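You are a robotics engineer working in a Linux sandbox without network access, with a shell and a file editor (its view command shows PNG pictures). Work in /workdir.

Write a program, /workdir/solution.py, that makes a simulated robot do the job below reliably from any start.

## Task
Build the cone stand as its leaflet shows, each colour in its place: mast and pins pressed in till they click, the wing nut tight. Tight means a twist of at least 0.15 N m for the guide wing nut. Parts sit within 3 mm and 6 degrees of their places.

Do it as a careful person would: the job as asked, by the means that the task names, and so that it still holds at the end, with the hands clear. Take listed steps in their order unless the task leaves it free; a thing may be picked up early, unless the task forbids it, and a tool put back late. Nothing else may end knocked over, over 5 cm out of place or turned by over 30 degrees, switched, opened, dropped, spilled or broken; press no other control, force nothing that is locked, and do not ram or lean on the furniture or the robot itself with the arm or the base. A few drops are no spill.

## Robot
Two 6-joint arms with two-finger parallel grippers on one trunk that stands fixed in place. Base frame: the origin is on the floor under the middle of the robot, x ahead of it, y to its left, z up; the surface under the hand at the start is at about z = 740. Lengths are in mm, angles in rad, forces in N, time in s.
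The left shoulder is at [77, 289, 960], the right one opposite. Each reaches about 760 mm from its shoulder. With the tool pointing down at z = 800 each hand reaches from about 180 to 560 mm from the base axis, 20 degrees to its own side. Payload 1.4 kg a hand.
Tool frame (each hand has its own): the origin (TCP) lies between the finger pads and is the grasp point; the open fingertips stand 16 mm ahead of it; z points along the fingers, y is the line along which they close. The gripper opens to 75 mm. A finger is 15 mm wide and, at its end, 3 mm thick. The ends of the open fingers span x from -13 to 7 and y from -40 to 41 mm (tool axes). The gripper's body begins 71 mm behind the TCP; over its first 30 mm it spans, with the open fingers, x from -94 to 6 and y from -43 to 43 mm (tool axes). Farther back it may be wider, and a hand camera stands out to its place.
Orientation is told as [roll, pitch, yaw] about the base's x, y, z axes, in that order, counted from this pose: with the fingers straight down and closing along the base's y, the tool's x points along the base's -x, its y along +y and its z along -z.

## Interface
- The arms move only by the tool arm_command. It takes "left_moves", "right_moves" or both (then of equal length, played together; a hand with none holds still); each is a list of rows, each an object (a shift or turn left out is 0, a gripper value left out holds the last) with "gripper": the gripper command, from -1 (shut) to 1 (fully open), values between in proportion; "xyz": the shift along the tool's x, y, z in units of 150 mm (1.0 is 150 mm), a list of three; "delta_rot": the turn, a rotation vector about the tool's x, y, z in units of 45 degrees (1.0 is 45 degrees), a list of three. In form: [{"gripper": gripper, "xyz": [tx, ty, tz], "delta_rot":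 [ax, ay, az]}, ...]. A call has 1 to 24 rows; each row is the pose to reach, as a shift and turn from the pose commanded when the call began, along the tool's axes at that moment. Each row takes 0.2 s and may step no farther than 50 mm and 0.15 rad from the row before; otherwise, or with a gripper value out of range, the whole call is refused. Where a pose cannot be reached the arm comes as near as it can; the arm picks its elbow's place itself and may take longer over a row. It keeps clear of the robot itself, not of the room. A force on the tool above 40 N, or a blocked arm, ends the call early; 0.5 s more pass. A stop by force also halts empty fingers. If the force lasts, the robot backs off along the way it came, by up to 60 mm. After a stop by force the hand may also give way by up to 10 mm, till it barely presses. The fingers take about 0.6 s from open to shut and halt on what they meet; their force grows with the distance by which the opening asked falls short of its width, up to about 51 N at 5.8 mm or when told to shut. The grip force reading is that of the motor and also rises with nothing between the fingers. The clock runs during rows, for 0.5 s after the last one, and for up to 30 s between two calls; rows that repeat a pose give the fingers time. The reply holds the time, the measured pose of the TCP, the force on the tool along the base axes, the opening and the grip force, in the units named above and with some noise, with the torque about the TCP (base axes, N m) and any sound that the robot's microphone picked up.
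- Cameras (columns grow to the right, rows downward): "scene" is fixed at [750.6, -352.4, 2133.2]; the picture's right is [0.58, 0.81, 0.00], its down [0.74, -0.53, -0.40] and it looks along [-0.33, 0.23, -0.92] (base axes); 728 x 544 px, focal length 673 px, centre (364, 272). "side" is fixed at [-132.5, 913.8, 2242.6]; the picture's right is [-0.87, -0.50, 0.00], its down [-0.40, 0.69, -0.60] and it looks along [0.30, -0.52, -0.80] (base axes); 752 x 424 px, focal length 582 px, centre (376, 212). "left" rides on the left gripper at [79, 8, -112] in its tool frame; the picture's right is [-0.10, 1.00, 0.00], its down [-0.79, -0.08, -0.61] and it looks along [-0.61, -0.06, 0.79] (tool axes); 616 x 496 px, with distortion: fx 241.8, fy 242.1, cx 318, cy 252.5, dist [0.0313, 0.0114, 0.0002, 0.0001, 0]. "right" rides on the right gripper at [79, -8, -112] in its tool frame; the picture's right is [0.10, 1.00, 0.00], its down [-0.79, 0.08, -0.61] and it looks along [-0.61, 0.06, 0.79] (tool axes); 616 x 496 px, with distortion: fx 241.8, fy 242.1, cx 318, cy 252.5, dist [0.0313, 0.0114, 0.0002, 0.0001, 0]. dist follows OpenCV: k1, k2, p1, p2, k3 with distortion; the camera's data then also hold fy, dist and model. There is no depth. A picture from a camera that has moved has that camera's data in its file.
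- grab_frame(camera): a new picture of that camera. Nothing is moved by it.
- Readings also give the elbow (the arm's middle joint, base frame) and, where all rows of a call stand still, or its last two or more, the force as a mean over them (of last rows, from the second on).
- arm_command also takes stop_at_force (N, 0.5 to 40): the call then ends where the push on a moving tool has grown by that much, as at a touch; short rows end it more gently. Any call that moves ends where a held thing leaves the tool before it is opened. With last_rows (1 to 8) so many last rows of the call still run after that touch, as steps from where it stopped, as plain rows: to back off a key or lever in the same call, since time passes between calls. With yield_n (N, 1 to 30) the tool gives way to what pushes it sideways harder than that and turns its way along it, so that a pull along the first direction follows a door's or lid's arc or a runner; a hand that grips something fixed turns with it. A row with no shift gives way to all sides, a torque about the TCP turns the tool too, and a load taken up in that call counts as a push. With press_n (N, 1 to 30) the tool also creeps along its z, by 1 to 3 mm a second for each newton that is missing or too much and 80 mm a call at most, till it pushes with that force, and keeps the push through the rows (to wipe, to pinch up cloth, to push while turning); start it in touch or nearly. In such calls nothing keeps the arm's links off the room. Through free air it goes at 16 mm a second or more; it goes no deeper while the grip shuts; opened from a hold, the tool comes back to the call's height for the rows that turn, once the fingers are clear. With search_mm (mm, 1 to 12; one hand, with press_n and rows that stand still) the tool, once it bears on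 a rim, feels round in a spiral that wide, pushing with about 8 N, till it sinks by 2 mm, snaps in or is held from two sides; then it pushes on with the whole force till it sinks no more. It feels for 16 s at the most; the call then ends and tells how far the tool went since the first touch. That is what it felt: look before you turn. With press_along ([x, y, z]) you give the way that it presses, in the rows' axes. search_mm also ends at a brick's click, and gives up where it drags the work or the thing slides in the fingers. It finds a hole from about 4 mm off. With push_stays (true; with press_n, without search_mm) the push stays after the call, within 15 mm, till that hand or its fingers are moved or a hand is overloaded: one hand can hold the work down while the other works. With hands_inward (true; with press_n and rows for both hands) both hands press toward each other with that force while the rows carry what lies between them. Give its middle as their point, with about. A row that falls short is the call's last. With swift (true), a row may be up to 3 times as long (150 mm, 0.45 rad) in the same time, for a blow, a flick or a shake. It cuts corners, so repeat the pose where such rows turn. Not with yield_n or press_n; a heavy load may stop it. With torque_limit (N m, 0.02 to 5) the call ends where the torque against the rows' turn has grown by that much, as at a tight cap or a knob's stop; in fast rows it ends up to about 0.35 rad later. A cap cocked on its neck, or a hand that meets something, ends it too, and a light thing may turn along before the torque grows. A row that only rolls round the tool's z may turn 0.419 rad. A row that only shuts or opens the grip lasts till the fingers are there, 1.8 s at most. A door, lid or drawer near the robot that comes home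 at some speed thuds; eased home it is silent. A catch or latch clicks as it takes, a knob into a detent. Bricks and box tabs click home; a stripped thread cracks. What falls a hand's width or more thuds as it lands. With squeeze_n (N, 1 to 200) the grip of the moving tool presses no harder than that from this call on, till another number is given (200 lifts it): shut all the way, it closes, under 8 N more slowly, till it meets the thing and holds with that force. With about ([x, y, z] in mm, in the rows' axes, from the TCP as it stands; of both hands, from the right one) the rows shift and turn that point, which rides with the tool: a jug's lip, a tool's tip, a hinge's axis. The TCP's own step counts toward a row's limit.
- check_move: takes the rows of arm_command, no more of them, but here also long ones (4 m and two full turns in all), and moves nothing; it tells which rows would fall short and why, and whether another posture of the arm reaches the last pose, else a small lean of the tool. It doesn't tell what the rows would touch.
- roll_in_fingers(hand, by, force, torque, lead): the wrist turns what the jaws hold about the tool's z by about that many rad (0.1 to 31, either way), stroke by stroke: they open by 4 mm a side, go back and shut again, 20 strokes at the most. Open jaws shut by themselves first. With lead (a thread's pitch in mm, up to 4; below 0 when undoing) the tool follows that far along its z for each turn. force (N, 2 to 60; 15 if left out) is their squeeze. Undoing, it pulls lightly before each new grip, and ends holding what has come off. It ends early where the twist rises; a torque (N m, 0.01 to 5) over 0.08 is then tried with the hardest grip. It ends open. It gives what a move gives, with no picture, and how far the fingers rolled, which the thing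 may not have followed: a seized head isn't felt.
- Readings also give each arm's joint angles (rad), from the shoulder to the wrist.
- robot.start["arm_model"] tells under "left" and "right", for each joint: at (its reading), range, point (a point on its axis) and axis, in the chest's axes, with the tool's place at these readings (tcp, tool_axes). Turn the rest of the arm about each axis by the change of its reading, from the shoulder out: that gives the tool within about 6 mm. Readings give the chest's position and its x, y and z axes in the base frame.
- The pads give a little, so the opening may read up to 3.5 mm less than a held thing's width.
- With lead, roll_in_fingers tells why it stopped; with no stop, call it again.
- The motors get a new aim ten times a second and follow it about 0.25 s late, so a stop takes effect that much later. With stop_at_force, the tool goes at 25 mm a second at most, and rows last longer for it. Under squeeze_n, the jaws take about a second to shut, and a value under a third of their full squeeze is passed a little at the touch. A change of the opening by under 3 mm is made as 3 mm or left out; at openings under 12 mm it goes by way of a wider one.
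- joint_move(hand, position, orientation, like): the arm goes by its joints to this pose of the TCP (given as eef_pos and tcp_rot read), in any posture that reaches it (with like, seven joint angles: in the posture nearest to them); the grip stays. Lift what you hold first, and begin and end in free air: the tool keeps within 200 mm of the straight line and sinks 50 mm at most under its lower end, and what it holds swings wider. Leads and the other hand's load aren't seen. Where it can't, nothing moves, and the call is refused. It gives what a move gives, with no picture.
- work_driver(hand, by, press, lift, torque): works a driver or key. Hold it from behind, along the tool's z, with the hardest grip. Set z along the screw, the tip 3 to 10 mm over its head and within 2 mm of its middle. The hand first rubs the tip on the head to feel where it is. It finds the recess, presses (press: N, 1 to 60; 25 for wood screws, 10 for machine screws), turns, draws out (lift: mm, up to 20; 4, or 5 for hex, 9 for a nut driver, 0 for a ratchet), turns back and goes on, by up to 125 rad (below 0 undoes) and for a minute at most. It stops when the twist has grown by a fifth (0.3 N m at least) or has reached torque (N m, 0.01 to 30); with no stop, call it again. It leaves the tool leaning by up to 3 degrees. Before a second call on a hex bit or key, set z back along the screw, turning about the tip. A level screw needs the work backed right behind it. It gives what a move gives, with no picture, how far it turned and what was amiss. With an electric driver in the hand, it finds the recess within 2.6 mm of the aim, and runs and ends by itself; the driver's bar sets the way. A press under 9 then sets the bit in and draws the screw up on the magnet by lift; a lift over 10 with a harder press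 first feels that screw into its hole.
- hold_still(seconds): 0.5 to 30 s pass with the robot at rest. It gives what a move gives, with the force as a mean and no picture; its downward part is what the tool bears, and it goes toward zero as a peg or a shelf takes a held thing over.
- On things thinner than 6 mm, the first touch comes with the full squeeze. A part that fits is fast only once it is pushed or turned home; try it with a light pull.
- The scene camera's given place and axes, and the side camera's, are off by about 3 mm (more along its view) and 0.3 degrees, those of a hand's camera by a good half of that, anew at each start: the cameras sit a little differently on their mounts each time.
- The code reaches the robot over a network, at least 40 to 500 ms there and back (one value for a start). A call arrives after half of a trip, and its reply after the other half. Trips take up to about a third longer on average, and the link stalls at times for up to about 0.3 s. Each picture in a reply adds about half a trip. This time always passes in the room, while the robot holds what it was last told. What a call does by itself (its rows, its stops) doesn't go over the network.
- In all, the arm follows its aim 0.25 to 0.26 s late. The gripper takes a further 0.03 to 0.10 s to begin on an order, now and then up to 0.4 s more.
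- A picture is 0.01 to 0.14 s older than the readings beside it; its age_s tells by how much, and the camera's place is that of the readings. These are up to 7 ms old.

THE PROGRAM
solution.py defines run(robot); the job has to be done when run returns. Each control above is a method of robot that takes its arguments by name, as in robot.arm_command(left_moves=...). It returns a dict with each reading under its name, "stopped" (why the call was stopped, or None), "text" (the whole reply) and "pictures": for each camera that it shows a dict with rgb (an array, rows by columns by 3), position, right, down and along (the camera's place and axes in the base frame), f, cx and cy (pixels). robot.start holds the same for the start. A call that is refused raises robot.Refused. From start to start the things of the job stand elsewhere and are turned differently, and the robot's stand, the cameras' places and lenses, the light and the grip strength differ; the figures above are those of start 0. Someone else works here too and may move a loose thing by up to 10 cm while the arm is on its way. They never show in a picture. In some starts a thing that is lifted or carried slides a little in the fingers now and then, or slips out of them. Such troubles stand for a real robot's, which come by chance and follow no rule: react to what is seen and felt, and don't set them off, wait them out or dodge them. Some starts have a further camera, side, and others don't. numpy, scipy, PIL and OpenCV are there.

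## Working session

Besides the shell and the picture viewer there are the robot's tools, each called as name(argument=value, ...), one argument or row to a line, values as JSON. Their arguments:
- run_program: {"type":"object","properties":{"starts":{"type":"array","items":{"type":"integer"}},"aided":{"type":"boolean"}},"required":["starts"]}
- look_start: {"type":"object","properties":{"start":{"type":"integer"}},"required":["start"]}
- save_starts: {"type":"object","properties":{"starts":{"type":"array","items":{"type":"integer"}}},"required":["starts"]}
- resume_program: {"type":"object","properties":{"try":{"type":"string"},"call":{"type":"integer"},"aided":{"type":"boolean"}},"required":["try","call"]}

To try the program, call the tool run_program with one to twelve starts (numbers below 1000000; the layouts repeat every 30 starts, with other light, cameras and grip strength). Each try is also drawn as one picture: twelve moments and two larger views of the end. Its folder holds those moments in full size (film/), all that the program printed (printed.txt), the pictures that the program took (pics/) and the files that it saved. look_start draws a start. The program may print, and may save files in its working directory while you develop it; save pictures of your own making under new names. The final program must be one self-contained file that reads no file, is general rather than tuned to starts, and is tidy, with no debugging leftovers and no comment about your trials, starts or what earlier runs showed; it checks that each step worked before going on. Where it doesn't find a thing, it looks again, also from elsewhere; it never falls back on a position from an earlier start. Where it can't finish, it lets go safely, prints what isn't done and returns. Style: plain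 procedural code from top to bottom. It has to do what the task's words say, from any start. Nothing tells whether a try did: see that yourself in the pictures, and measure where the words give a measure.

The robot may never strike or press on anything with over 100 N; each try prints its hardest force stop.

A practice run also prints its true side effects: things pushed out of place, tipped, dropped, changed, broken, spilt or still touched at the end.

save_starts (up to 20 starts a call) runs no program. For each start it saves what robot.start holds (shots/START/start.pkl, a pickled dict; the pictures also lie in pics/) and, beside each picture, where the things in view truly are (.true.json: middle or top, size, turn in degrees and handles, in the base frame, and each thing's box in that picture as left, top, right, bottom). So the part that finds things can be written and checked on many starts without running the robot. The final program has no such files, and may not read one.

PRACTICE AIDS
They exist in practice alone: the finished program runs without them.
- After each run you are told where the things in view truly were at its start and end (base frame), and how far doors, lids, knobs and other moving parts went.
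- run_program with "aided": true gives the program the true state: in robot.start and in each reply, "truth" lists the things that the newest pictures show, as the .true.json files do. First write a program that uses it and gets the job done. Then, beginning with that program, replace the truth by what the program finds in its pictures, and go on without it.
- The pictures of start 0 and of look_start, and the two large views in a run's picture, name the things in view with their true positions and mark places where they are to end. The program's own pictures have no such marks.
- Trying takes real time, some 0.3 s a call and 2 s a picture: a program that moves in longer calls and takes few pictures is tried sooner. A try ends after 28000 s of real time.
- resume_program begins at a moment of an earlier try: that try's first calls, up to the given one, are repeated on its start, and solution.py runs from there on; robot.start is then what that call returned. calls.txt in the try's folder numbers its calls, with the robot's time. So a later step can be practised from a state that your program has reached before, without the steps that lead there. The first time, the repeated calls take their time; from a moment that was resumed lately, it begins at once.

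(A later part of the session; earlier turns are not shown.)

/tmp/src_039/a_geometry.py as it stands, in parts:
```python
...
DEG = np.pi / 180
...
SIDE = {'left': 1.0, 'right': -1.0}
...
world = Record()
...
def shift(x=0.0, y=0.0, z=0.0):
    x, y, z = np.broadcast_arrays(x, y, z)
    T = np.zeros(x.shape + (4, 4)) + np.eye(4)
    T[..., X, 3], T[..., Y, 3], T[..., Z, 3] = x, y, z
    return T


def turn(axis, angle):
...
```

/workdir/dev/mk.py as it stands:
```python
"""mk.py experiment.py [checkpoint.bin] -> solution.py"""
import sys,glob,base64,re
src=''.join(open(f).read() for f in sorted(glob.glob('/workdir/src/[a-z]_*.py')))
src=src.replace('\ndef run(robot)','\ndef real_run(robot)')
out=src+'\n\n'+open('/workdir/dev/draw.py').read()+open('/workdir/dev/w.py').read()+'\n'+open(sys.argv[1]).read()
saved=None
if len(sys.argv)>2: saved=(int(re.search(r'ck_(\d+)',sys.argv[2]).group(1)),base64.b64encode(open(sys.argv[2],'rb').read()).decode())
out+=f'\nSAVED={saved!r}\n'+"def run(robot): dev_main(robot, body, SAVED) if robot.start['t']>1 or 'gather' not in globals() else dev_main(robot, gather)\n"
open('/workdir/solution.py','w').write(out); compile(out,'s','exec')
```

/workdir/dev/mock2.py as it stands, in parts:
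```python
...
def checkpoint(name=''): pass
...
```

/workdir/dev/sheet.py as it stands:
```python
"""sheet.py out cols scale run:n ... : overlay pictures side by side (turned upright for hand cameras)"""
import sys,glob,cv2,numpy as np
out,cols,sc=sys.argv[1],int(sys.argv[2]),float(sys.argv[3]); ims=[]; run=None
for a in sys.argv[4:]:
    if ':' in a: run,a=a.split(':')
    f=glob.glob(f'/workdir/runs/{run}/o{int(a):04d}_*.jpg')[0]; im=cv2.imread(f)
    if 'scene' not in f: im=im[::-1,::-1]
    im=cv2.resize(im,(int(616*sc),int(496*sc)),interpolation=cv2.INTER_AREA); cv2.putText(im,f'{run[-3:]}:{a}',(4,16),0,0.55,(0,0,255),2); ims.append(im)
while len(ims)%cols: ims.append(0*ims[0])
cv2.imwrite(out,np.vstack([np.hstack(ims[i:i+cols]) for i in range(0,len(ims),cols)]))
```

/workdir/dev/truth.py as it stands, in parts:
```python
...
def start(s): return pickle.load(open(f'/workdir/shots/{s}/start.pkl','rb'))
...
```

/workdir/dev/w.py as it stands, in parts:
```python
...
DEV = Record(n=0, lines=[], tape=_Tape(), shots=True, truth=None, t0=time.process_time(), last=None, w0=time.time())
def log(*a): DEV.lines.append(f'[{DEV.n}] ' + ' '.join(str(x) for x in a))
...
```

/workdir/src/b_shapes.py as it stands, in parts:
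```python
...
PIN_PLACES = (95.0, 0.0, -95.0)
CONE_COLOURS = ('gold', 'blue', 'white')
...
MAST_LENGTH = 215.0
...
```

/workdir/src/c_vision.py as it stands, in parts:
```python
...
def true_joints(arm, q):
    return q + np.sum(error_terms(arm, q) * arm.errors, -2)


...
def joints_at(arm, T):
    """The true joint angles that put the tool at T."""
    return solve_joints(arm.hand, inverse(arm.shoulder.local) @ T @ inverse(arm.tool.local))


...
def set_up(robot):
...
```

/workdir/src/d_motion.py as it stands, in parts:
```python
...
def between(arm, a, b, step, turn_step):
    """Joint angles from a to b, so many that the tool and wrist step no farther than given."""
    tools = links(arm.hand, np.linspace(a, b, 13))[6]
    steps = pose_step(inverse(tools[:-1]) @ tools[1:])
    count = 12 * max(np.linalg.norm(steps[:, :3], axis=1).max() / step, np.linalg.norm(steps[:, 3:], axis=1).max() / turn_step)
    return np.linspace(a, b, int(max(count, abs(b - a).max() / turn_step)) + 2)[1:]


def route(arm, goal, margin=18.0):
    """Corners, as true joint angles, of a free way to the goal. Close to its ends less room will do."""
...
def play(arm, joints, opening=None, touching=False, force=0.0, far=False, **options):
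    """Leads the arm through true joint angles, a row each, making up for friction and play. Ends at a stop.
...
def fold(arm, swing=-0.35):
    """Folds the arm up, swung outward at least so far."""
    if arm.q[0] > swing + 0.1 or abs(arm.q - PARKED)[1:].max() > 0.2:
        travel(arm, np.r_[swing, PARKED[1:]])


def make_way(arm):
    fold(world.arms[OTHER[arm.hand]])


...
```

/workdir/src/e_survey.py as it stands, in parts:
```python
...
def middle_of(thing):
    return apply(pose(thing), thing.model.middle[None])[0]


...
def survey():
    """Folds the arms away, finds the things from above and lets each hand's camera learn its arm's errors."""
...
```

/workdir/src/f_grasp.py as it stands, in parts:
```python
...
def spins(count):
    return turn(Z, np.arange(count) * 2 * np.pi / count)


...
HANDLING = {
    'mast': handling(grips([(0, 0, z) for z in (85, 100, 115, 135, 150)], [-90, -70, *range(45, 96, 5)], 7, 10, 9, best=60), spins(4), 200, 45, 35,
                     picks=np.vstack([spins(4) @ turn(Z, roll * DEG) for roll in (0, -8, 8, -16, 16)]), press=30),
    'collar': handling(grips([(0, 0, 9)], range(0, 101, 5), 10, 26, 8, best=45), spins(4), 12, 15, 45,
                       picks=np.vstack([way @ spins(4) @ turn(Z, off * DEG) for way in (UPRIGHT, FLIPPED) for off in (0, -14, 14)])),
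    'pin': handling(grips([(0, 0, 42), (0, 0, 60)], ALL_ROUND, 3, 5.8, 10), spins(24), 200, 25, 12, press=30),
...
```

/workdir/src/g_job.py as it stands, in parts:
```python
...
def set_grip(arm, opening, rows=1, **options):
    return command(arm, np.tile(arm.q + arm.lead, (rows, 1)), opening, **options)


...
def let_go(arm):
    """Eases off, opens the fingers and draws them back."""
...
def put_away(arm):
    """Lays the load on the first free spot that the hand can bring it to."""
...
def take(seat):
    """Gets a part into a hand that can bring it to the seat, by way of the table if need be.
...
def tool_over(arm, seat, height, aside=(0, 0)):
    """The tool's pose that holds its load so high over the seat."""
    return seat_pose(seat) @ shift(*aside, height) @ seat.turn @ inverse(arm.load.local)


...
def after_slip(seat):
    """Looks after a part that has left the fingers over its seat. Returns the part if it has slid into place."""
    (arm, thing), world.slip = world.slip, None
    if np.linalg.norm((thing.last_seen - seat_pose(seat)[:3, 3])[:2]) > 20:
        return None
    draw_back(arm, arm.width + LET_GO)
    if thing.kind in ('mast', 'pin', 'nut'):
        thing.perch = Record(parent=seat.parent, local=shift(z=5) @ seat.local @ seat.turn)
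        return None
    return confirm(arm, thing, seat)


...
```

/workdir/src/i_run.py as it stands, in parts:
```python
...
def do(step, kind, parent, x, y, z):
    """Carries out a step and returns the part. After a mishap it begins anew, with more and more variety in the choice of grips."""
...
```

```bash
cd /workdir && cat > dev/x44.py <<'EOF'
class Abort(BaseException): pass
_hover,_command=hover,command
def command(*a,**k):
    if DEV.n>DEV.limit: raise Abort()
    return _command(*a,**k)
def hover(arm,seat):
    if not DEV.drop: return _hover(arm,seat)
    DEV.drop=False; make_way(arm)
    goal=joints_at(arm,tool_over(arm,seat,HANDLING[seat.kind].entry+16))
    corners=route(arm,goal) or route(arm,goal,7)
    rows=np.vstack([between(arm,a,b,36,0.11) for a,b in zip([true_joints(arm,arm.q)]+corners,corners)])
    play(arm,rows[:1+int(len(rows)*0.8*DEV.rng.random()**1.5)],far=True)
    log('DROP',seat.kind,middle_of(arm.load))
    load,arm.load=arm.load,None; set_grip(arm,arm.width+16); set_grip(arm,HANDLING[seat.kind].pinch); arm.load=load
    return _hover(arm,seat)
def nut_only(seat):
    seat.turns = dict.fromkeys(SIDE, spins(36))
    seat.moves = [shift(z=8), shift(z=21), turn(Z, -20 * DEG) @ shift(z=5), turn(Z, -40 * DEG) @ shift(z=5)]
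    arm=take(seat); hover(arm,seat); x=put_away(arm); x.built=True; return x
def one(step,kind,parent,*xyz,drop=True):
    if parent is None: return None
    DEV.drop=drop; n=DEV.n; DEV.limit=n+230; log('STEP',kind)
    try: r=do(step,kind,parent,*xyz)
    except (Trouble,Abort): r=None
    DEV.limit=1e9; log('RESULT',kind,r is not None,DEV.n-n); checkpoint('done '+kind); world.slip=None
    if r is None:
        for a in world.arms.values():
            if a.load:
                try: put_away(a)
                except Trouble: a.load and let_go(a)
        for x in world.things:
            if x.kind==kind and not x.built: x.misses=0
    return r
_print=print
def print(*a): log('PRINT',*a)
def body(robot):
    DEV.cap=1500; DEV.limit=1e9; DEV.rng=np.random.default_rng(int(abs(robot.start['left_eef_pos'][0])*10))
    set_up(robot); survey(); checkpoint('survey'); base=world.base
    one(nut_only,'nut',base,75,0,240,drop=False)
    i=int(DEV.rng.integers(3))
    pin=one(press_in,'pin',base,0,PIN_PLACES[i],20) or one(press_in,'pin',base,0,PIN_PLACES[i],20,drop=False)
    for kind,h in (('dish',8),('pad',11),('holder',24)):
        if not (one(slip_on,kind,pin,0,0,h) or one(slip_on,kind,pin,0,0,h,drop=False)): pin=None
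    one(set_cone,CONE_COLOURS[i],pin,0,0,17)
    mast=one(press_in,'mast',base,75,0,11)
    one(slide_collar,'collar',mast,0,0,34)
    if one(slip_on,'guide',mast,0,0,MAST_LENGTH): one(slip_on,'washer',mast,0,0,MAST_LENGTH+12)
    for a in world.arms.values(): fold(a)
EOF
python3 dev/mk.py dev/x44.py
```

```text
(no output)
```

run_program(
  starts=[9,11,23,26,28,3],
  aided=true,
)

```text
start 9: the program ran to its end; ended at 1777 s after 975 calls; force stops 0; side effects: none; picture: runs/044_start9/film.png
truly, at the start (base frame, mm): stand base middle [489.0, 21.0, 762.0], turned -89.0 degrees; cone dish middle [281.0, 222.0, 748.0], turned -71.0 degrees; felt pad middle [365.0, -213.0, 760.0], turned -180.0 degrees; cone holder middle [433.0, -266.0, 773.0], turned 4.0 degrees; topstitch cone middle [427.0, 369.0, 798.0], turned 20.0 degrees; cone dish middle [402.0, 245.0, 748.0], turned -176.0 degrees; felt pad middle [365.0, -285.0, 760.0], turned -180.0 degrees; cone holder middle [639.0, -295.0, 765.0], turned -51.0 degrees; topstitch cone middle [622.0, 358.0, 798.0], turned -36.0 degrees; cone dish middle [517.0, 250.0, 748.0], turned 169.0 degrees; felt pad middle [365.0, -357.0, 760.0], turned -180.0 degrees; cone holder middle [505.0, -421.0, 765.0], turned -14.0 degrees; topstitch cone middle [274.0, 337.0, 798.0], turned -129.0 degrees; mast collar middle [310.0, -173.0, 752.0], turned 179.0 degrees; thread guide middle [344.0, -1.0, 754.0], turned 96.0 degrees; brass washer middle [285.0, -285.0, 758.0], turned -180.0 degrees
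truly, at the end (base frame, mm): stand base middle [489.0, 21.0, 762.0], turned -89.0 degrees; cone dish middle [281.0, 222.0, 748.0], turned -71.0 degrees; felt pad middle [379.0, -42.0, 746.0], turned 27.0 degrees; cone holder middle [459.0, 22.0, 809.0], turned 73.0 degrees; topstitch cone middle [427.0, 369.0, 798.0], turned 20.0 degrees; cone dish middle [459.0, 21.0, 776.0], turned 147.0 degrees; felt pad middle [459.0, 21.0, 774.0], turned 173.0 degrees; cone holder middle [639.0, -295.0, 765.0], turned -51.0 degrees; topstitch cone middle [663.0, 382.0, 765.0], turned -76.0 degrees; cone dish middle [536.0, 203.0, 748.0], turned 127.0 degrees; felt pad middle [364.0, -357.0, 760.0], turned 180.0 degrees; cone holder middle [505.0, -421.0, 765.0], turned -14.0 degrees; topstitch cone middle [274.0, 337.0, 798.0], turned -129.0 degrees; mast collar middle [534.0, 22.0, 792.0], turned -87.0 degrees; thread guide middle [498.0, 21.0, 970.0], turned 91.0 degrees; brass washer middle [534.0, 24.0, 986.0], turned -115.0 degrees

start 11: the program ran to its end; ended at 2362 s after 1030 calls; force stops 0; side effects: none; picture: runs/044_start11/film.png
truly, at the start (base frame, mm): stand base middle [426.0, 81.0, 762.0], turned -90.0 degrees; cone dish middle [235.0, 289.0, 748.0], turned 118.0 degrees; felt pad middle [315.0, -113.0, 760.0], turned 180.0 degrees; cone holder middle [239.0, -241.0, 773.0], turned -17.0 degrees; topstitch cone middle [352.0, 449.0, 798.0], turned -1.0 degrees; cone dish middle [353.0, 349.0, 748.0], turned -177.0 degrees; felt pad middle [315.0, -185.0, 760.0], turned 180.0 degrees; cone holder middle [593.0, -233.0, 765.0], turned 154.0 degrees; topstitch cone middle [497.0, 460.0, 798.0], turned 94.0 degrees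; cone dish middle [470.0, 338.0, 748.0], turned -175.0 degrees; felt pad middle [315.0, -257.0, 760.0], turned 180.0 degrees; cone holder middle [561.0, -156.0, 765.0], turned 25.0 degrees; topstitch cone middle [222.0, 461.0, 798.0], turned -59.0 degrees; mast collar middle [211.0, -139.0, 755.0], turned -67.0 degrees; thread guide middle [289.0, 64.0, 758.0], turned -92.0 degrees; brass washer middle [235.0, -185.0, 758.0], turned 180.0 degrees
truly, at the end (base frame, mm): stand base middle [426.0, 81.0, 762.0], turned -90.0 degrees; cone dish middle [235.0, 289.0, 748.0], turned 118.0 degrees; felt pad middle [303.0, -127.0, 760.0], turned -177.0 degrees; cone holder middle [233.0, -257.0, 773.0], turned -15.0 degrees; topstitch cone middle [352.0, 449.0, 798.0], turned -1.0 degrees; cone dish middle [416.0, 69.0, 768.0], turned 142.0 degrees; felt pad middle [397.0, -15.0, 774.0], turned 124.0 degrees; cone holder middle [593.0, -233.0, 765.0], turned 154.0 degrees; topstitch cone middle [462.0, 409.0, 765.0], turned 93.0 degrees; cone dish middle [397.0, -14.0, 776.0], turned 139.0 degrees; felt pad middle [310.0, -271.0, 760.0], turned -177.0 degrees; cone holder middle [397.0, -14.0, 809.0], turned 96.0 degrees; topstitch cone middle [399.0, -14.0, 834.0], turned -140.0 degrees; mast collar middle [471.0, 81.0, 792.0], turned 0.0 degrees; thread guide middle [435.0, 81.0, 970.0], turned -89.0 degrees; brass washer middle [471.0, 81.0, 981.0], turned -112.0 degrees

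start 23: the program ran to its end; ended at 1576 s after 712 calls; force stops 0; side effects: none; picture: runs/044_start23/film.png
truly, at the start (base frame, mm): stand base middle [537.0, 5.0, 762.0], turned -90.0 degrees; cone dish middle [324.0, 257.0, 748.0], turned -168.0 degrees; felt pad middle [407.0, -198.0, 760.0], turned -177.0 degrees; cone holder middle [693.0, -270.0, 765.0], turned -144.0 degrees; topstitch cone middle [430.0, 355.0, 798.0], turned -178.0 degrees; cone dish middle [493.0, 258.0, 748.0], turned -167.0 degrees; felt pad middle [410.0, -270.0, 760.0], turned -177.0 degrees; cone holder middle [365.0, -428.0, 765.0], turned -3.0 degrees; topstitch cone middle [514.0, 360.0, 798.0], turned -88.0 degrees; cone dish middle [697.0, 300.0, 748.0], turned 131.0 degrees; felt pad middle [413.0, -342.0, 760.0], turned -177.0 degrees; cone holder middle [672.0, -375.0, 765.0], turned -94.0 degrees; topstitch cone middle [315.0, 370.0, 798.0], turned 160.0 degrees; mast collar middle [317.0, -327.0, 755.0], turned 157.0 degrees; thread guide middle [381.0, 0.0, 758.0], turned -90.0 degrees; brass washer middle [330.0, -274.0, 758.0], turned -177.0 degrees
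truly, at the end (base frame, mm): stand base middle [537.0, 5.0, 762.0], turned -90.0 degrees; cone dish middle [323.0, 257.0, 748.0], turned -167.0 degrees; felt pad middle [406.0, -198.0, 760.0], turned -177.0 degrees; cone holder middle [693.0, -270.0, 765.0], turned -144.0 degrees; topstitch cone middle [508.0, 97.0, 835.0], turned 25.0 degrees; cone dish middle [507.0, 99.0, 776.0], turned 165.0 degrees; felt pad middle [507.0, 100.0, 774.0], turned -134.0 degrees; cone holder middle [360.0, -426.0, 765.0], turned -3.0 degrees; topstitch cone middle [514.0, 360.0, 798.0], turned -88.0 degrees; cone dish middle [697.0, 300.0, 748.0], turned 131.0 degrees; felt pad middle [496.0, -31.0, 763.0], turned -147.0 degrees; cone holder middle [507.0, 99.0, 809.0], turned -25.0 degrees; topstitch cone middle [315.0, 371.0, 798.0], turned 160.0 degrees; mast collar middle [317.0, -327.0, 755.0], turned 157.0 degrees; thread guide middle [382.0, 1.0, 758.0], turned -90.0 degrees; brass washer middle [330.0, -274.0, 758.0], turned -177.0 degrees

start 26: the program ran to its end; ended at 1069 s after 533 calls; force stops 0; side effects: none; picture: runs/044_start26/film.png
truly, at the start (base frame, mm): stand base middle [530.0, -58.0, 762.0], turned -88.0 degrees; cone dish middle [339.0, 171.0, 748.0], turned 178.0 degrees; felt pad middle [415.0, -263.0, 760.0], turned 180.0 degrees; cone holder middle [502.0, -263.0, 773.0], turned 180.0 degrees; topstitch cone middle [720.0, 298.0, 798.0], turned 93.0 degrees; cone dish middle [449.0, 191.0, 748.0], turned -88.0 degrees; felt pad middle [415.0, -335.0, 760.0], turned 180.0 degrees; cone holder middle [528.0, -367.0, 773.0], turned 143.0 degrees; topstitch cone middle [286.0, 268.0, 798.0], turned 3.0 degrees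; cone dish middle [568.0, 218.0, 748.0], turned 160.0 degrees; felt pad middle [415.0, -407.0, 760.0], turned 180.0 degrees; cone holder middle [513.0, -466.0, 765.0], turned -166.0 degrees; topstitch cone middle [432.0, 322.0, 798.0], turned -54.0 degrees; mast collar middle [285.0, -377.0, 752.0], turned 160.0 degrees; thread guide middle [384.0, -46.0, 758.0], turned -89.0 degrees; brass washer middle [335.0, -335.0, 758.0], turned 180.0 degrees
truly, at the end (base frame, mm): stand base middle [530.0, -58.0, 762.0], turned -88.0 degrees; cone dish middle [497.0, 36.0, 776.0], turned 115.0 degrees; felt pad middle [415.0, -263.0, 760.0], turned -180.0 degrees; cone holder middle [497.0, 37.0, 809.0], turned -129.0 degrees; topstitch cone middle [763.0, 297.0, 765.0], turned 127.0 degrees; cone dish middle [449.0, 191.0, 748.0], turned -88.0 degrees; felt pad middle [419.0, -340.0, 768.0], turned -178.0 degrees; cone holder middle [580.0, 27.0, 758.0], turned 128.0 degrees; topstitch cone middle [286.0, 268.0, 798.0], turned 3.0 degrees; cone dish middle [568.0, 218.0, 748.0], turned 160.0 degrees; felt pad middle [498.0, 36.0, 774.0], turned -166.0 degrees; cone holder middle [513.0, -466.0, 765.0], turned -166.0 degrees; topstitch cone middle [432.0, 322.0, 798.0], turned -54.0 degrees; mast collar middle [285.0, -377.0, 752.0], turned 160.0 degrees; thread guide middle [384.0, -46.0, 758.0], turned -89.0 degrees; brass washer middle [335.0, -335.0, 758.0], turned -180.0 degrees

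start 28: the program ran to its end; ended at 1750 s after 892 calls; force stops 0; side effects: none; picture: runs/044_start28/film.png
truly, at the start (base frame, mm): stand base middle [534.0, 1.0, 762.0], turned -92.0 degrees; cone dish middle [322.0, 205.0, 748.0], turned -170.0 degrees; felt pad middle [415.0, -213.0, 760.0], turned 180.0 degrees; cone holder middle [722.0, -363.0, 765.0], turned 117.0 degrees; topstitch cone middle [530.0, 364.0, 798.0], turned -172.0 degrees; cone dish middle [454.0, 220.0, 748.0], turned 163.0 degrees; felt pad middle [415.0, -285.0, 760.0], turned 180.0 degrees; cone holder middle [508.0, -363.0, 773.0], turned 92.0 degrees; topstitch cone middle [586.0, 200.0, 798.0], turned 8.0 degrees; cone dish middle [695.0, 358.0, 748.0], turned -166.0 degrees; felt pad middle [415.0, -357.0, 760.0], turned 180.0 degrees; cone holder middle [525.0, -447.0, 765.0], turned -87.0 degrees; topstitch cone middle [401.0, 346.0, 798.0], turned 122.0 degrees; mast collar middle [485.0, -256.0, 755.0], turned 4.0 degrees; thread guide middle [369.0, -38.0, 758.0], turned -94.0 degrees; brass washer middle [335.0, -285.0, 758.0], turned 180.0 degrees
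truly, at the end (base frame, mm): stand base middle [534.0, 1.0, 762.0], turned -92.0 degrees; cone dish middle [504.0, 2.0, 776.0], turned 170.0 degrees; felt pad middle [504.0, 3.0, 774.0], turned 163.0 degrees; cone holder middle [722.0, -363.0, 765.0], turned 117.0 degrees; topstitch cone middle [530.0, 364.0, 798.0], turned -172.0 degrees; cone dish middle [424.0, 274.0, 749.0], turned -128.0 degrees; felt pad middle [415.0, -272.0, 761.0], turned 130.0 degrees; cone holder middle [508.0, -363.0, 773.0], turned 92.0 degrees; topstitch cone middle [504.0, 2.0, 834.0], turned -9.0 degrees; cone dish middle [695.0, 358.0, 748.0], turned -166.0 degrees; felt pad middle [415.0, -357.0, 760.0], turned 180.0 degrees; cone holder middle [505.0, 2.0, 809.0], turned -58.0 degrees; topstitch cone middle [401.0, 346.0, 798.0], turned 122.0 degrees; mast collar middle [579.0, -1.0, 792.0], turned -180.0 degrees; thread guide middle [419.0, 234.0, 753.0], turned 119.0 degrees; brass washer middle [335.0, -285.0, 758.0], turned 180.0 degrees

start 3: the program ran to its end; ended at 1521 s after 714 calls; force stops 0; side effects: none; picture: runs/044_start3/film.png
truly, at the start (base frame, mm): stand base middle [429.0, -93.0, 762.0], turned -93.0 degrees; cone dish middle [218.0, 126.0, 748.0], turned -180.0 degrees; felt pad middle [315.0, -313.0, 760.0], turned 180.0 degrees; cone holder middle [179.0, -462.0, 770.0], turned 10.0 degrees; topstitch cone middle [405.0, 239.0, 798.0], turned -74.0 degrees; cone dish middle [328.0, 125.0, 748.0], turned -168.0 degrees; felt pad middle [315.0, -385.0, 760.0], turned 180.0 degrees; cone holder middle [290.0, -237.0, 765.0], turned -116.0 degrees; topstitch cone middle [586.0, 243.0, 798.0], turned 143.0 degrees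; cone dish middle [449.0, 134.0, 748.0], turned -172.0 degrees; felt pad middle [315.0, -457.0, 760.0], turned 180.0 degrees; cone holder middle [391.0, -481.0, 773.0], turned -79.0 degrees; topstitch cone middle [281.0, 239.0, 798.0], turned 165.0 degrees; mast collar middle [629.0, -419.0, 747.0], turned -117.0 degrees; thread guide middle [279.0, -81.0, 758.0], turned -91.0 degrees; brass washer middle [235.0, -385.0, 758.0], turned 180.0 degrees
truly, at the end (base frame, mm): stand base middle [429.0, -93.0, 762.0], turned -93.0 degrees; cone dish middle [218.0, 126.0, 748.0], turned -180.0 degrees; felt pad middle [316.0, -312.0, 760.0], turned 178.0 degrees; cone holder middle [179.0, -462.0, 770.0], turned 10.0 degrees; topstitch cone middle [405.0, 239.0, 798.0], turned -74.0 degrees; cone dish middle [322.0, 114.0, 748.0], turned -166.0 degrees; felt pad middle [315.0, -385.0, 760.0], turned 180.0 degrees; cone holder middle [290.0, -237.0, 765.0], turned -116.0 degrees; topstitch cone middle [586.0, 243.0, 798.0], turned 143.0 degrees; cone dish middle [400.0, -92.0, 776.0], turned -177.0 degrees; felt pad middle [315.0, -457.0, 760.0], turned 180.0 degrees; cone holder middle [391.0, -481.0, 773.0], turned -79.0 degrees; topstitch cone middle [281.0, 239.0, 798.0], turned 165.0 degrees; mast collar middle [629.0, -419.0, 747.0], turned -117.0 degrees; thread guide middle [240.0, -92.0, 758.0], turned -124.0 degrees; brass washer middle [235.0, -385.0, 758.0], turned 180.0 degrees
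```

```bash
cd /workdir
for s in 9 11 23 26 28 3; do echo == $s; grep -h "RESULT\|DROP\|TROUBLE\|HUNT\|CENTRED\|Error\|STOP" runs/044_start$s/log.txt | sed 's/TROUBLE/T/; s/  */ /g; s/\.[0-9]*//g; s/RESULT/=>/; s/ has left the fingers/ slip/; s/STOP.*/STOP/' | cut -c1-70 | awk '{k=$0; sub(/^[^ ]* /,"",k); if(k!=p) printf "%s%s", $0, ($2=="=>"?"\n":"; "); p=k}'; done
```

```text
== 9
[20] HUNT nut; [40] STOP; [80] => nut True 61
[91] DROP pin [ 532 -284 856 ]; [95] T the stand has moved ; [95] T no good grip on the pin ; [95] => pin False 15
[110] T the hand does not get to the pin ; [155] => pin True 57
[170] DROP dish [526 198 815 ]; [173] T the dish slip ; [181] T the dish has not come to rest in its place ; [182] HUNT dish; [198] HUNT pin; [217] T the dish is not where it was ; [218] HUNT dish; [270] => dish True 115
[282] DROP pad [465 -7 898 ]; [285] T the pad slip ; [292] T the pad has not come to rest in its place ; [293] HUNT pad; [364] T the pad has caught on its way down ; [396] => pad True 126
[408] DROP holder [ 477 -113 849]; [411] T the holder slip ; [419] T the holder has not come to rest in its place ; [420] HUNT holder; [459] => holder True 63
[473] DROP blue [580 356 895]; [476] T the blue slip ; [483] T the blue has not come to rest in its place ; [484] HUNT blue; [508] T no way to take the blue to its place ; [513] => blue False 54
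[532] DROP mast [411 -39 912]; [535] T the mast slip ; [538] HUNT mast; [602] => mast True 89
[614] DROP collar [464 -66 912 ]; [617] T the collar slip ; [626] T the collar has not come to rest in its place ; [627] HUNT collar; [644] STOP; [723] => collar True 121
[737] STOP; [762] DROP guide [451 38 971]; [765] T the guide slip ; [772] T the guide has not come to rest in its place ; [773] HUNT guide; [811] STOP; [853] => guide True 130
[864] DROP washer [ 310 -277 801]; [867] T the washer slip ; [868] HUNT washer; [897] T the washer was missed by the fingers ; [898] HUNT washer; [974] => washer True 121
== 11
[18] HUNT nut; [120] T no nut is to be seen ; [121] HUNT blue; [127] HUNT nut; [148] T no way to take the nut to its place ; [149] HUNT nut; [248] => nut False 231
[260] DROP pin [ 478 -182 841]; [263] T the pin slip ; [266] HUNT pin; [313] => pin True 65
[325] DROP dish [430 72 879]; [328] T the dish slip ; [337] T the dish has not come to rest in its place ; [338] HUNT dish; [390] => dish True 77
[404] DROP pad [ 370 -119 815]; [407] T the pad slip ; [414] T the pad has not come to rest in its place ; [415] HUNT pad; [454] => pad True 64
[466] DROP holder [ 548 -125 801]; [469] T the holder slip ; [476] T the holder has not come to rest in its place ; [477] HUNT holder; [514] => holder True 60
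[528] DROP white [218 466 818 ]; [563] T the white slip ; [566] => white True 52
[590] DROP mast [213 63 825]; [593] T the mast slip ; [594] HUNT mast; [637] => mast True 71
[647] STOP; [672] DROP collar [ 394 -165 787]; [675] T the collar slip ; [684] T the collar has not come to rest in its place ; [685] HUNT collar; [803] => collar True 166
[813] DROP guide [286 67 820]; [816] T the guide slip ; [823] T the guide has not come to rest in its place ; [824] HUNT guide; [868] => guide True 65
[880] DROP washer [ 326 -157 853]; [883] T the washer slip ; [890] T the washer has not come to rest in its place ; [891] HUNT washer; [932] T the washer was missed by the fingers ; [933] HUNT washer; [964] T the washer was missed by the fingers ; [965] HUNT holder; [970] HUNT pad; [975] HUNT washer; [1029] => washer True 161
== 23
[20] HUNT nut; [44] STOP; [90] => nut True 71
[103] DROP pin [ 576 -262 911]; [106] T the pin slip ; [109] HUNT pin; [159] => pin True 69
[171] DROP dish [509 239 783]; [174] T the dish slip ; [181] T the dish has not come to rest in its place ; [182] HUNT dish; [244] => dish True 85
[258] DROP pad [501 -32 903]; [261] T the pad slip ; [271] T the pad has not come to rest in its place ; [272] HUNT pad; [310] => pad True 66
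[322] DROP holder [ 373 -428 798]; [325] T the holder slip ; [326] HUNT holder; [368] => holder True 58
[384] DROP gold [474 281 911]; [387] T the gold slip ; [394] T the gold has not come to rest in its place ; [395] HUNT gold; [427] STOP; [479] CENTRED [ 0 -2 0]; [479] => gold True 111
[497] DROP mast [420 -34 855]; [500] T the mast slip ; [503] HUNT mast; [566] T the mast is not where it was ; [567] HUNT mast; [677] T no mast is to be seen ; [678] HUNT mast; [711] => mast False 232
== 26
[19] HUNT nut; [51] => nut True 33
[63] DROP pin [ 563 -304 959]; [66] T the pin slip ; [69] HUNT pin; [126] => pin True 75
[140] DROP dish [336 174 819]; [143] T the dish slip ; [150] T the dish has not come to rest in its place ; [151] HUNT dish; [196] => dish True 70
[209] DROP pad [ 413 -332 813]; [212] T the pad slip ; [221] T the pad has not come to rest in its place ; [222] HUNT pad; [273] => pad True 77
[284] DROP holder [531 -40 889]; [287] T the holder slip ; [295] T the holder has not come to rest in its place ; [296] HUNT holder; [349] => holder True 76
[364] DROP gold [685 249 932]; [367] T the gold slip ; [374] T the gold has not come to rest in its place ; [375] HUNT gold; [395] T no way to take the gold to its place ; [400] => gold False 51
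[419] DROP mast [ 550 -100 979]; [422] T the mast slip ; [425] HUNT mast; [451] STOP; [476] T no way to take the mast to its place ; [477] HUNT mast; [506] T no way to take the mast to its place ; [531] => mast False 131
== 28
[19] HUNT nut; [40] STOP; [76] => nut True 58
[88] DROP pin [ 539 -286 901 ]; [91] T the pin slip ; [94] HUNT pin; [147] => pin True 71
[160] DROP dish [479 148 847]; [163] T the dish slip ; [170] T the dish has not come to rest in its place ; [171] HUNT dish; [223] => dish True 76
[235] DROP pad [ 415 -288 793]; [238] T the pad slip ; [247] T the pad has not come to rest in its place ; [248] HUNT pad; [294] => pad True 71
[307] DROP holder [ 547 -166 903]; [310] T the holder slip ; [318] T the holder has not come to rest in its place ; [319] HUNT holder; [358] => holder True 64
[372] DROP blue [545 199 953]; [375] T the blue slip ; [383] T the blue has not come to rest in its place ; [384] HUNT blue; [433] CENTRED [0 0 0]; [433] => blue True 75
[458] DROP mast [281 -26 818]; [461] T the mast slip ; [462] HUNT mast; [508] => mast True 75
[520] STOP; [544] DROP collar [ 562 -156 950]; [547] T the collar slip ; [554] T the collar has not come to rest in its place ; [555] HUNT collar; [586] STOP; [624] T no room to lead the collar down ; [624] STOP; [682] => collar True 174
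[695] DROP guide [364 -41 842]; [698] T the guide slip ; [705] T the guide has not come to rest in its place ; [706] HUNT guide; [756] T the guide has not come to rest in its place ; [757] HUNT guide; [792] STOP; [793] T the guide slip ; [794] HUNT guide; [815] STOP; [832] T the guide is not where it was ; [833] HUNT guide; [844] T the guide is not where it was ; [845] HUNT guide; [866] T the hand does not get to the guide ; [875] STOP; [892] T the guide is not where it was ; [892] => guide False 210
== 3
[20] HUNT nut; [39] STOP; [88] => nut True 69
[99] DROP pin [ 453 -180 846]; [102] T the pin slip ; [105] HUNT pin; [156] => pin True 68
[167] DROP dish [328 117 789]; [170] T the dish slip ; [177] T the dish has not come to rest in its place ; [178] HUNT dish; [381] T the dish does not go into its place ; [387] => dish False 231
[433] => dish True 38
[449] T no good grip on the pad ; [449] => pad False 16
[457] T the pad is not where it was ; [458] HUNT pad; [478] T no good grip on the pad ; [478] => pad False 26
[499] DROP mast [234 -47 938 ]; [502] T the mast slip ; [505] HUNT mast; [566] T the mast was missed by the fingers ; [567] HUNT mast; [587] HUNT guide; [656] T the mast has given way in the fingers ; [674] STOP; [687] HUNT pad; [695] HUNT mast; [712] => mast False 231
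```

```bash
cd /workdir && grep -H "left the fingers" runs/03[0-9]*/log.txt runs/02[5-9]*/log.txt | sed 's|runs/||; s|/log.txt||; s/TROUBLE the//; s/has left the fingers//' | tr '\n' ';'; echo; echo; awk -F'[][]' '$2>=196 && $2<=262' runs/044_start3/log.txt | grep -v "^\[[0-9]*\]     [lr] \|off \|CHECKP" | cut -c1-170 | head -50
```

```text
032_start36:[539]  pad ;032_start39:[549]  pad ;032_start39:[715]  pad ;032_start39:[797]  pad ;034_start22:[41]  mast ;036_start67:[783]  nut ;036_start82:[204]  collar ;039_start102:[681]  blue ;039_start102:[696]  white ;039_start106:[678]  washer ;039_start106:[700]  washer ;039_start106:[752]  washer ;039_start111:[555]  gold ;

[199]   fit left nut:0.50/29 dish:0.87/119
[199] moved [ 0.1  0.1 -0. ] [-0. -0. -0.] [0.25 0.2  0.22 0.16 0.17 3.3 ]
[201]   fit left dish:0.85/121 gold:0.13/58
[201] moved [0. 0. 0.] [ 0. -0. -0.] [0.24 0.19 0.22 0.15 0.17 3.3 ]
[206]   fit left dish:0.86/97
[206] in hand [ 0.6  0.1 -0.7] [ 0.  -0.2 -0.1] [0.44 0.19 0.33 0.41 0.47 0.92]
[208]   fit left dish:0.85/98
[208] in hand [ 0.6  0.1 -0.7] [ 0.  -0.2 -0.1] [0.42 0.16 0.32 0.33 0.45 0.93]
[208] rel [-2.31  1.57 92.91] [0.52 0.32 0.39 0.37 0.49 1.47]
[210]   fit left dish:0.85/98
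[210] in hand [ 0.6  0.1 -0.7] [ 0.  -0.1 -0.1] [0.42 0.15 0.32 0.29 0.44 0.94]
[210] rel [-0.02  0.18 86.85] [0.49 0.29 0.37 0.33 0.48 1.48]
[216]    sink [ 0.74 -1.27 79.94]
[218]    sink [ 1.14 -1.85 76.8 ]
[220]    sink [ 3.51 -3.45 77.54]
[221] rel [ 3.31 -3.56 82.29] [1.29 1.22 0.67 0.78 0.85 1.48]
[226]    sink [ 1.11 -2.81 77.43]
[228]    sink [ 1.73 -3.05 77.17]
[234]    sink [ 1.65 -3.53 79.46]
[236]    sink [ 1.29 -2.79 77.06]
[238]    sink [ 2.51 -2.93 77.18]
[244]    sink [ 1.87 -3.63 78.24]
[246]    sink [ 2.84 -4.75 77.26]
[253]    sink [-1.08  1.95 76.53]
[255]    sink [ 1.41 -1.08 77.24]
[261]    sink [ 3.15 -5.81 81.  ]
```

```bash
cd /workdir && grep "PLAN\|CONFIRM" runs/044_start3/log.txt | awk -F'[][]' '$2>=88 && $2<=480' | cut -c1-120; awk -F'[][]' '$2>=209 && $2<=229' runs/044_start3/log.txt | grep -v "CHECKP" | sed 's/  */ /g' | cut -c1-190 | head -40; python3 dev/sheet.py /tmp/c.png 3 0.55 044_start3:210 044_start3:386 044_start3:449
```

```text
[89] PLAN pin right 19 0.6 [ 480.4 -318.9  806.7] [-179.8   20.   179.8]
[127] PLAN pin right 19 0.7 [ 480.4 -387.6  807.2] [179.9  19.7 179.8]
[156] CONFIRM pin 0.84/139 0.47 [ 0.2 -0.2  0.3] [-0.4  0.2  0.5] [0.36 0.37 0.46 0.65 0.63 1.17]
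[157] PLAN dish right 11 1.0 [329.5 121.5 763. ] [ 179.9   25.  -118.6]
[173] CONFIRM dish 0.38/112 -0.42 [ -0.4   0.2 -15.5] [ 0.4 -0.3  0.2] [0.59 0.49 1.21 1.25 1.07 1.75]
[175] CONFIRM dish 0.21/116 -0.65 [-0.  0. -0.] [0. 0. 0.] [0.6 0.6 4.  1.5 1.5 1.5]
[177] CONFIRM dish 0.45/106 -0.53 [ -0.4  -0.4 -13.1] [ 0.1  0.7 -0.4] [0.34 0.44 0.97 1.14 0.84 1.74]
[195] PLAN dish left 11 1.2 [449.3 135.7 763.1] [179.9  25.  152.2]
[396] PLAN dish left 11 1.1 [361.3 129.5 771.8] [-179.6   28.6  165.7]
[433] CONFIRM dish 0.78/117 0.87 [-0.2  0.1  0.6] [-0.9 -0.5 -0.5] [0.45 0.48 0.44 0.75 0.71 1.75]
[434] PLAN pad left 16 1.7 [ 315.2 -308.7  766.1] [-179.6   50.3  105.1]
[453] PLAN pad left 16 1.7 [ 313.7 -305.3  785.9] [-177.5   55.4  106.6]
[465] PLAN pad left 15 1.8 [ 313.7 -311.1  766.8] [-178.6   45.3  119.4]
[209] l 3 t 474.7 [396.6, -87.4, 881.0] F [-3.8, 4.4, -0.3] M [0.05, 0.01, 0.07] w 16.8 26.8
[209] off [ 0.25 -0.09 0.97]
[210] fit left dish:0.85/98
[210] in hand [ 0.6 0.1 -0.7] [ 0. -0.1 -0.1] [0.42 0.15 0.32 0.29 0.44 0.94]
[210] rel [-0.02 0.18 86.85] [0.49 0.29 0.37 0.33 0.48 1.48]
[210] off [0.59 0.15 4.85]
[211] l 2 t 476.4 [397.6, -89.4, 877.5] F [1.0, -0.9, 1.4] M [0.07, 0.04, -0.01] w 16.8 26.6
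[211] off [ 1.66 -1.84 1.22]
[212] l 2 t 477.6 [398.2, -88.5, 877.5] F [0.7, -1.6, 0.5] M [0.05, -0.03, 0.01] w 16.8 27.0
[212] off [ 1.55 -1.58 1.08]
[213] l 2 t 478.8 [396.9, -88.3, 877.5] F [1.8, -1.8, 0.3] M [-0.06, -0.02, 0.0] w 16.8 26.2
[213] off [ 1.21 -0.67 1.35]
[214] l 2 t 480.0 [396.6, -89.0, 878.3] F [0.1, -0.3, -0.9] M [0.02, 0.03, -0.03] w 16.8 26.9
[215] l 4 t 481.6 [398.7, -91.0, 875.8] F [3.9, -4.0, 1.0] M [0.06, 0.01, -0.03] w 16.8 26.6
[216] l 4 t 483.2 [397.4, -88.7, 874.5] F [1.0, -1.2, 1.8] M [-0.02, 0.01, -0.01] w 16.8 27.2
[216] sink [ 0.74 -1.27 79.94]
[217] l 3 t 484.6 [397.1, -90.5, 871.9] F [-2.5, 1.8, -0.1] M [0.03, 0.01, -0.03] w 16.8 26.4
[218] l 3 t 485.9 [397.5, -89.8, 871.5] F [-3.4, 2.5, 0.7] M [-0.05, -0.03, 0.0] w 16.8 27.0
[218] sink [ 1.14 -1.85 76.8 ]
[219] l 3 t 487.4 [398.9, -91.8, 872.1] F [0.1, 0.4, 1.2] M [0.01, 0.08, 0.01] w 16.8 26.5
[220] l 3 t 488.7 [399.3, -91.3, 871.7] F [-1.2, 0.5, 1.2] M [-0.04, -0.02, -0.02] w 16.8 27.4
[220] sink [ 3.51 -3.45 77.54]
[221] l 3 t 490.2 [399.3, -91.4, 877.2] F [-2.9, 3.1, -1.5] M [-0.03, -0.05, 0.01] w 16.8 26.4
[221] rel [ 3.31 -3.56 82.29] [1.29 1.22 0.67 0.78 0.85 1.48]
[221] off [ 3.74 -3.73 -0. ]
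[222] l 3 t 491.6 [398.3, -90.7, 882.4] F [3.9, -4.3, -0.3] M [-0.03, -0.02, 0.01] w 16.8 26.6
[222] off [ 2.91 -2.89 5.13]
[223] l 3 t 493.0 [397.7, -89.9, 882.0] F [3.9, -4.9, 0.3] M [0.07, 0.04, -0.03] w 16.8 27.0
[223] off [ 1.83 -2.27 4.68]
[224] l 3 t 494.4 [397.3, -91.0, 880.3] F [2.1, -3.2, 1.2] M [0.08, 0.07, -0.03] w 16.8 27.2
[224] off [ 2.03 -3.07 3.71]
[225] l 2 t 495.6 [396.5, -88.4, 878.9] F [2.7, -2.6, 1.8] M [-0.02, 0.04, 0.0] w 16.8 26.8
[226] l 4 t 497.4 [397.1, -90.9, 871.8] F [3.9, -3.1, 2.9] M [0.07, 0.08, 0.02] w 16.8 26.8
[226] sink [ 1.11 -2.81 77.43]
[227] l 3 t 498.8 [397.6, -91.2, 871.4] F [-3.6, 2.9, 1.7] M [0.03, 0.09, 0.0] w 16.8 26.4
[228] l 3 t 500.1 [397.6, -91.0, 871.4] F [0.4, 0.6, 1.9] M [-0.05, 0.04, 0.0] w 16.8 26.9
[228] sink [ 1.73 -3.05 77.17]
[229] l 3 t 501.5 [398.4, -90.3, 876.1] F [-3.3, 3.4, -1.9] M [-0.05, -0.02, 0.02] w 16.8 26.6
[229] off [ 3.83 -2.82 0. ]
```

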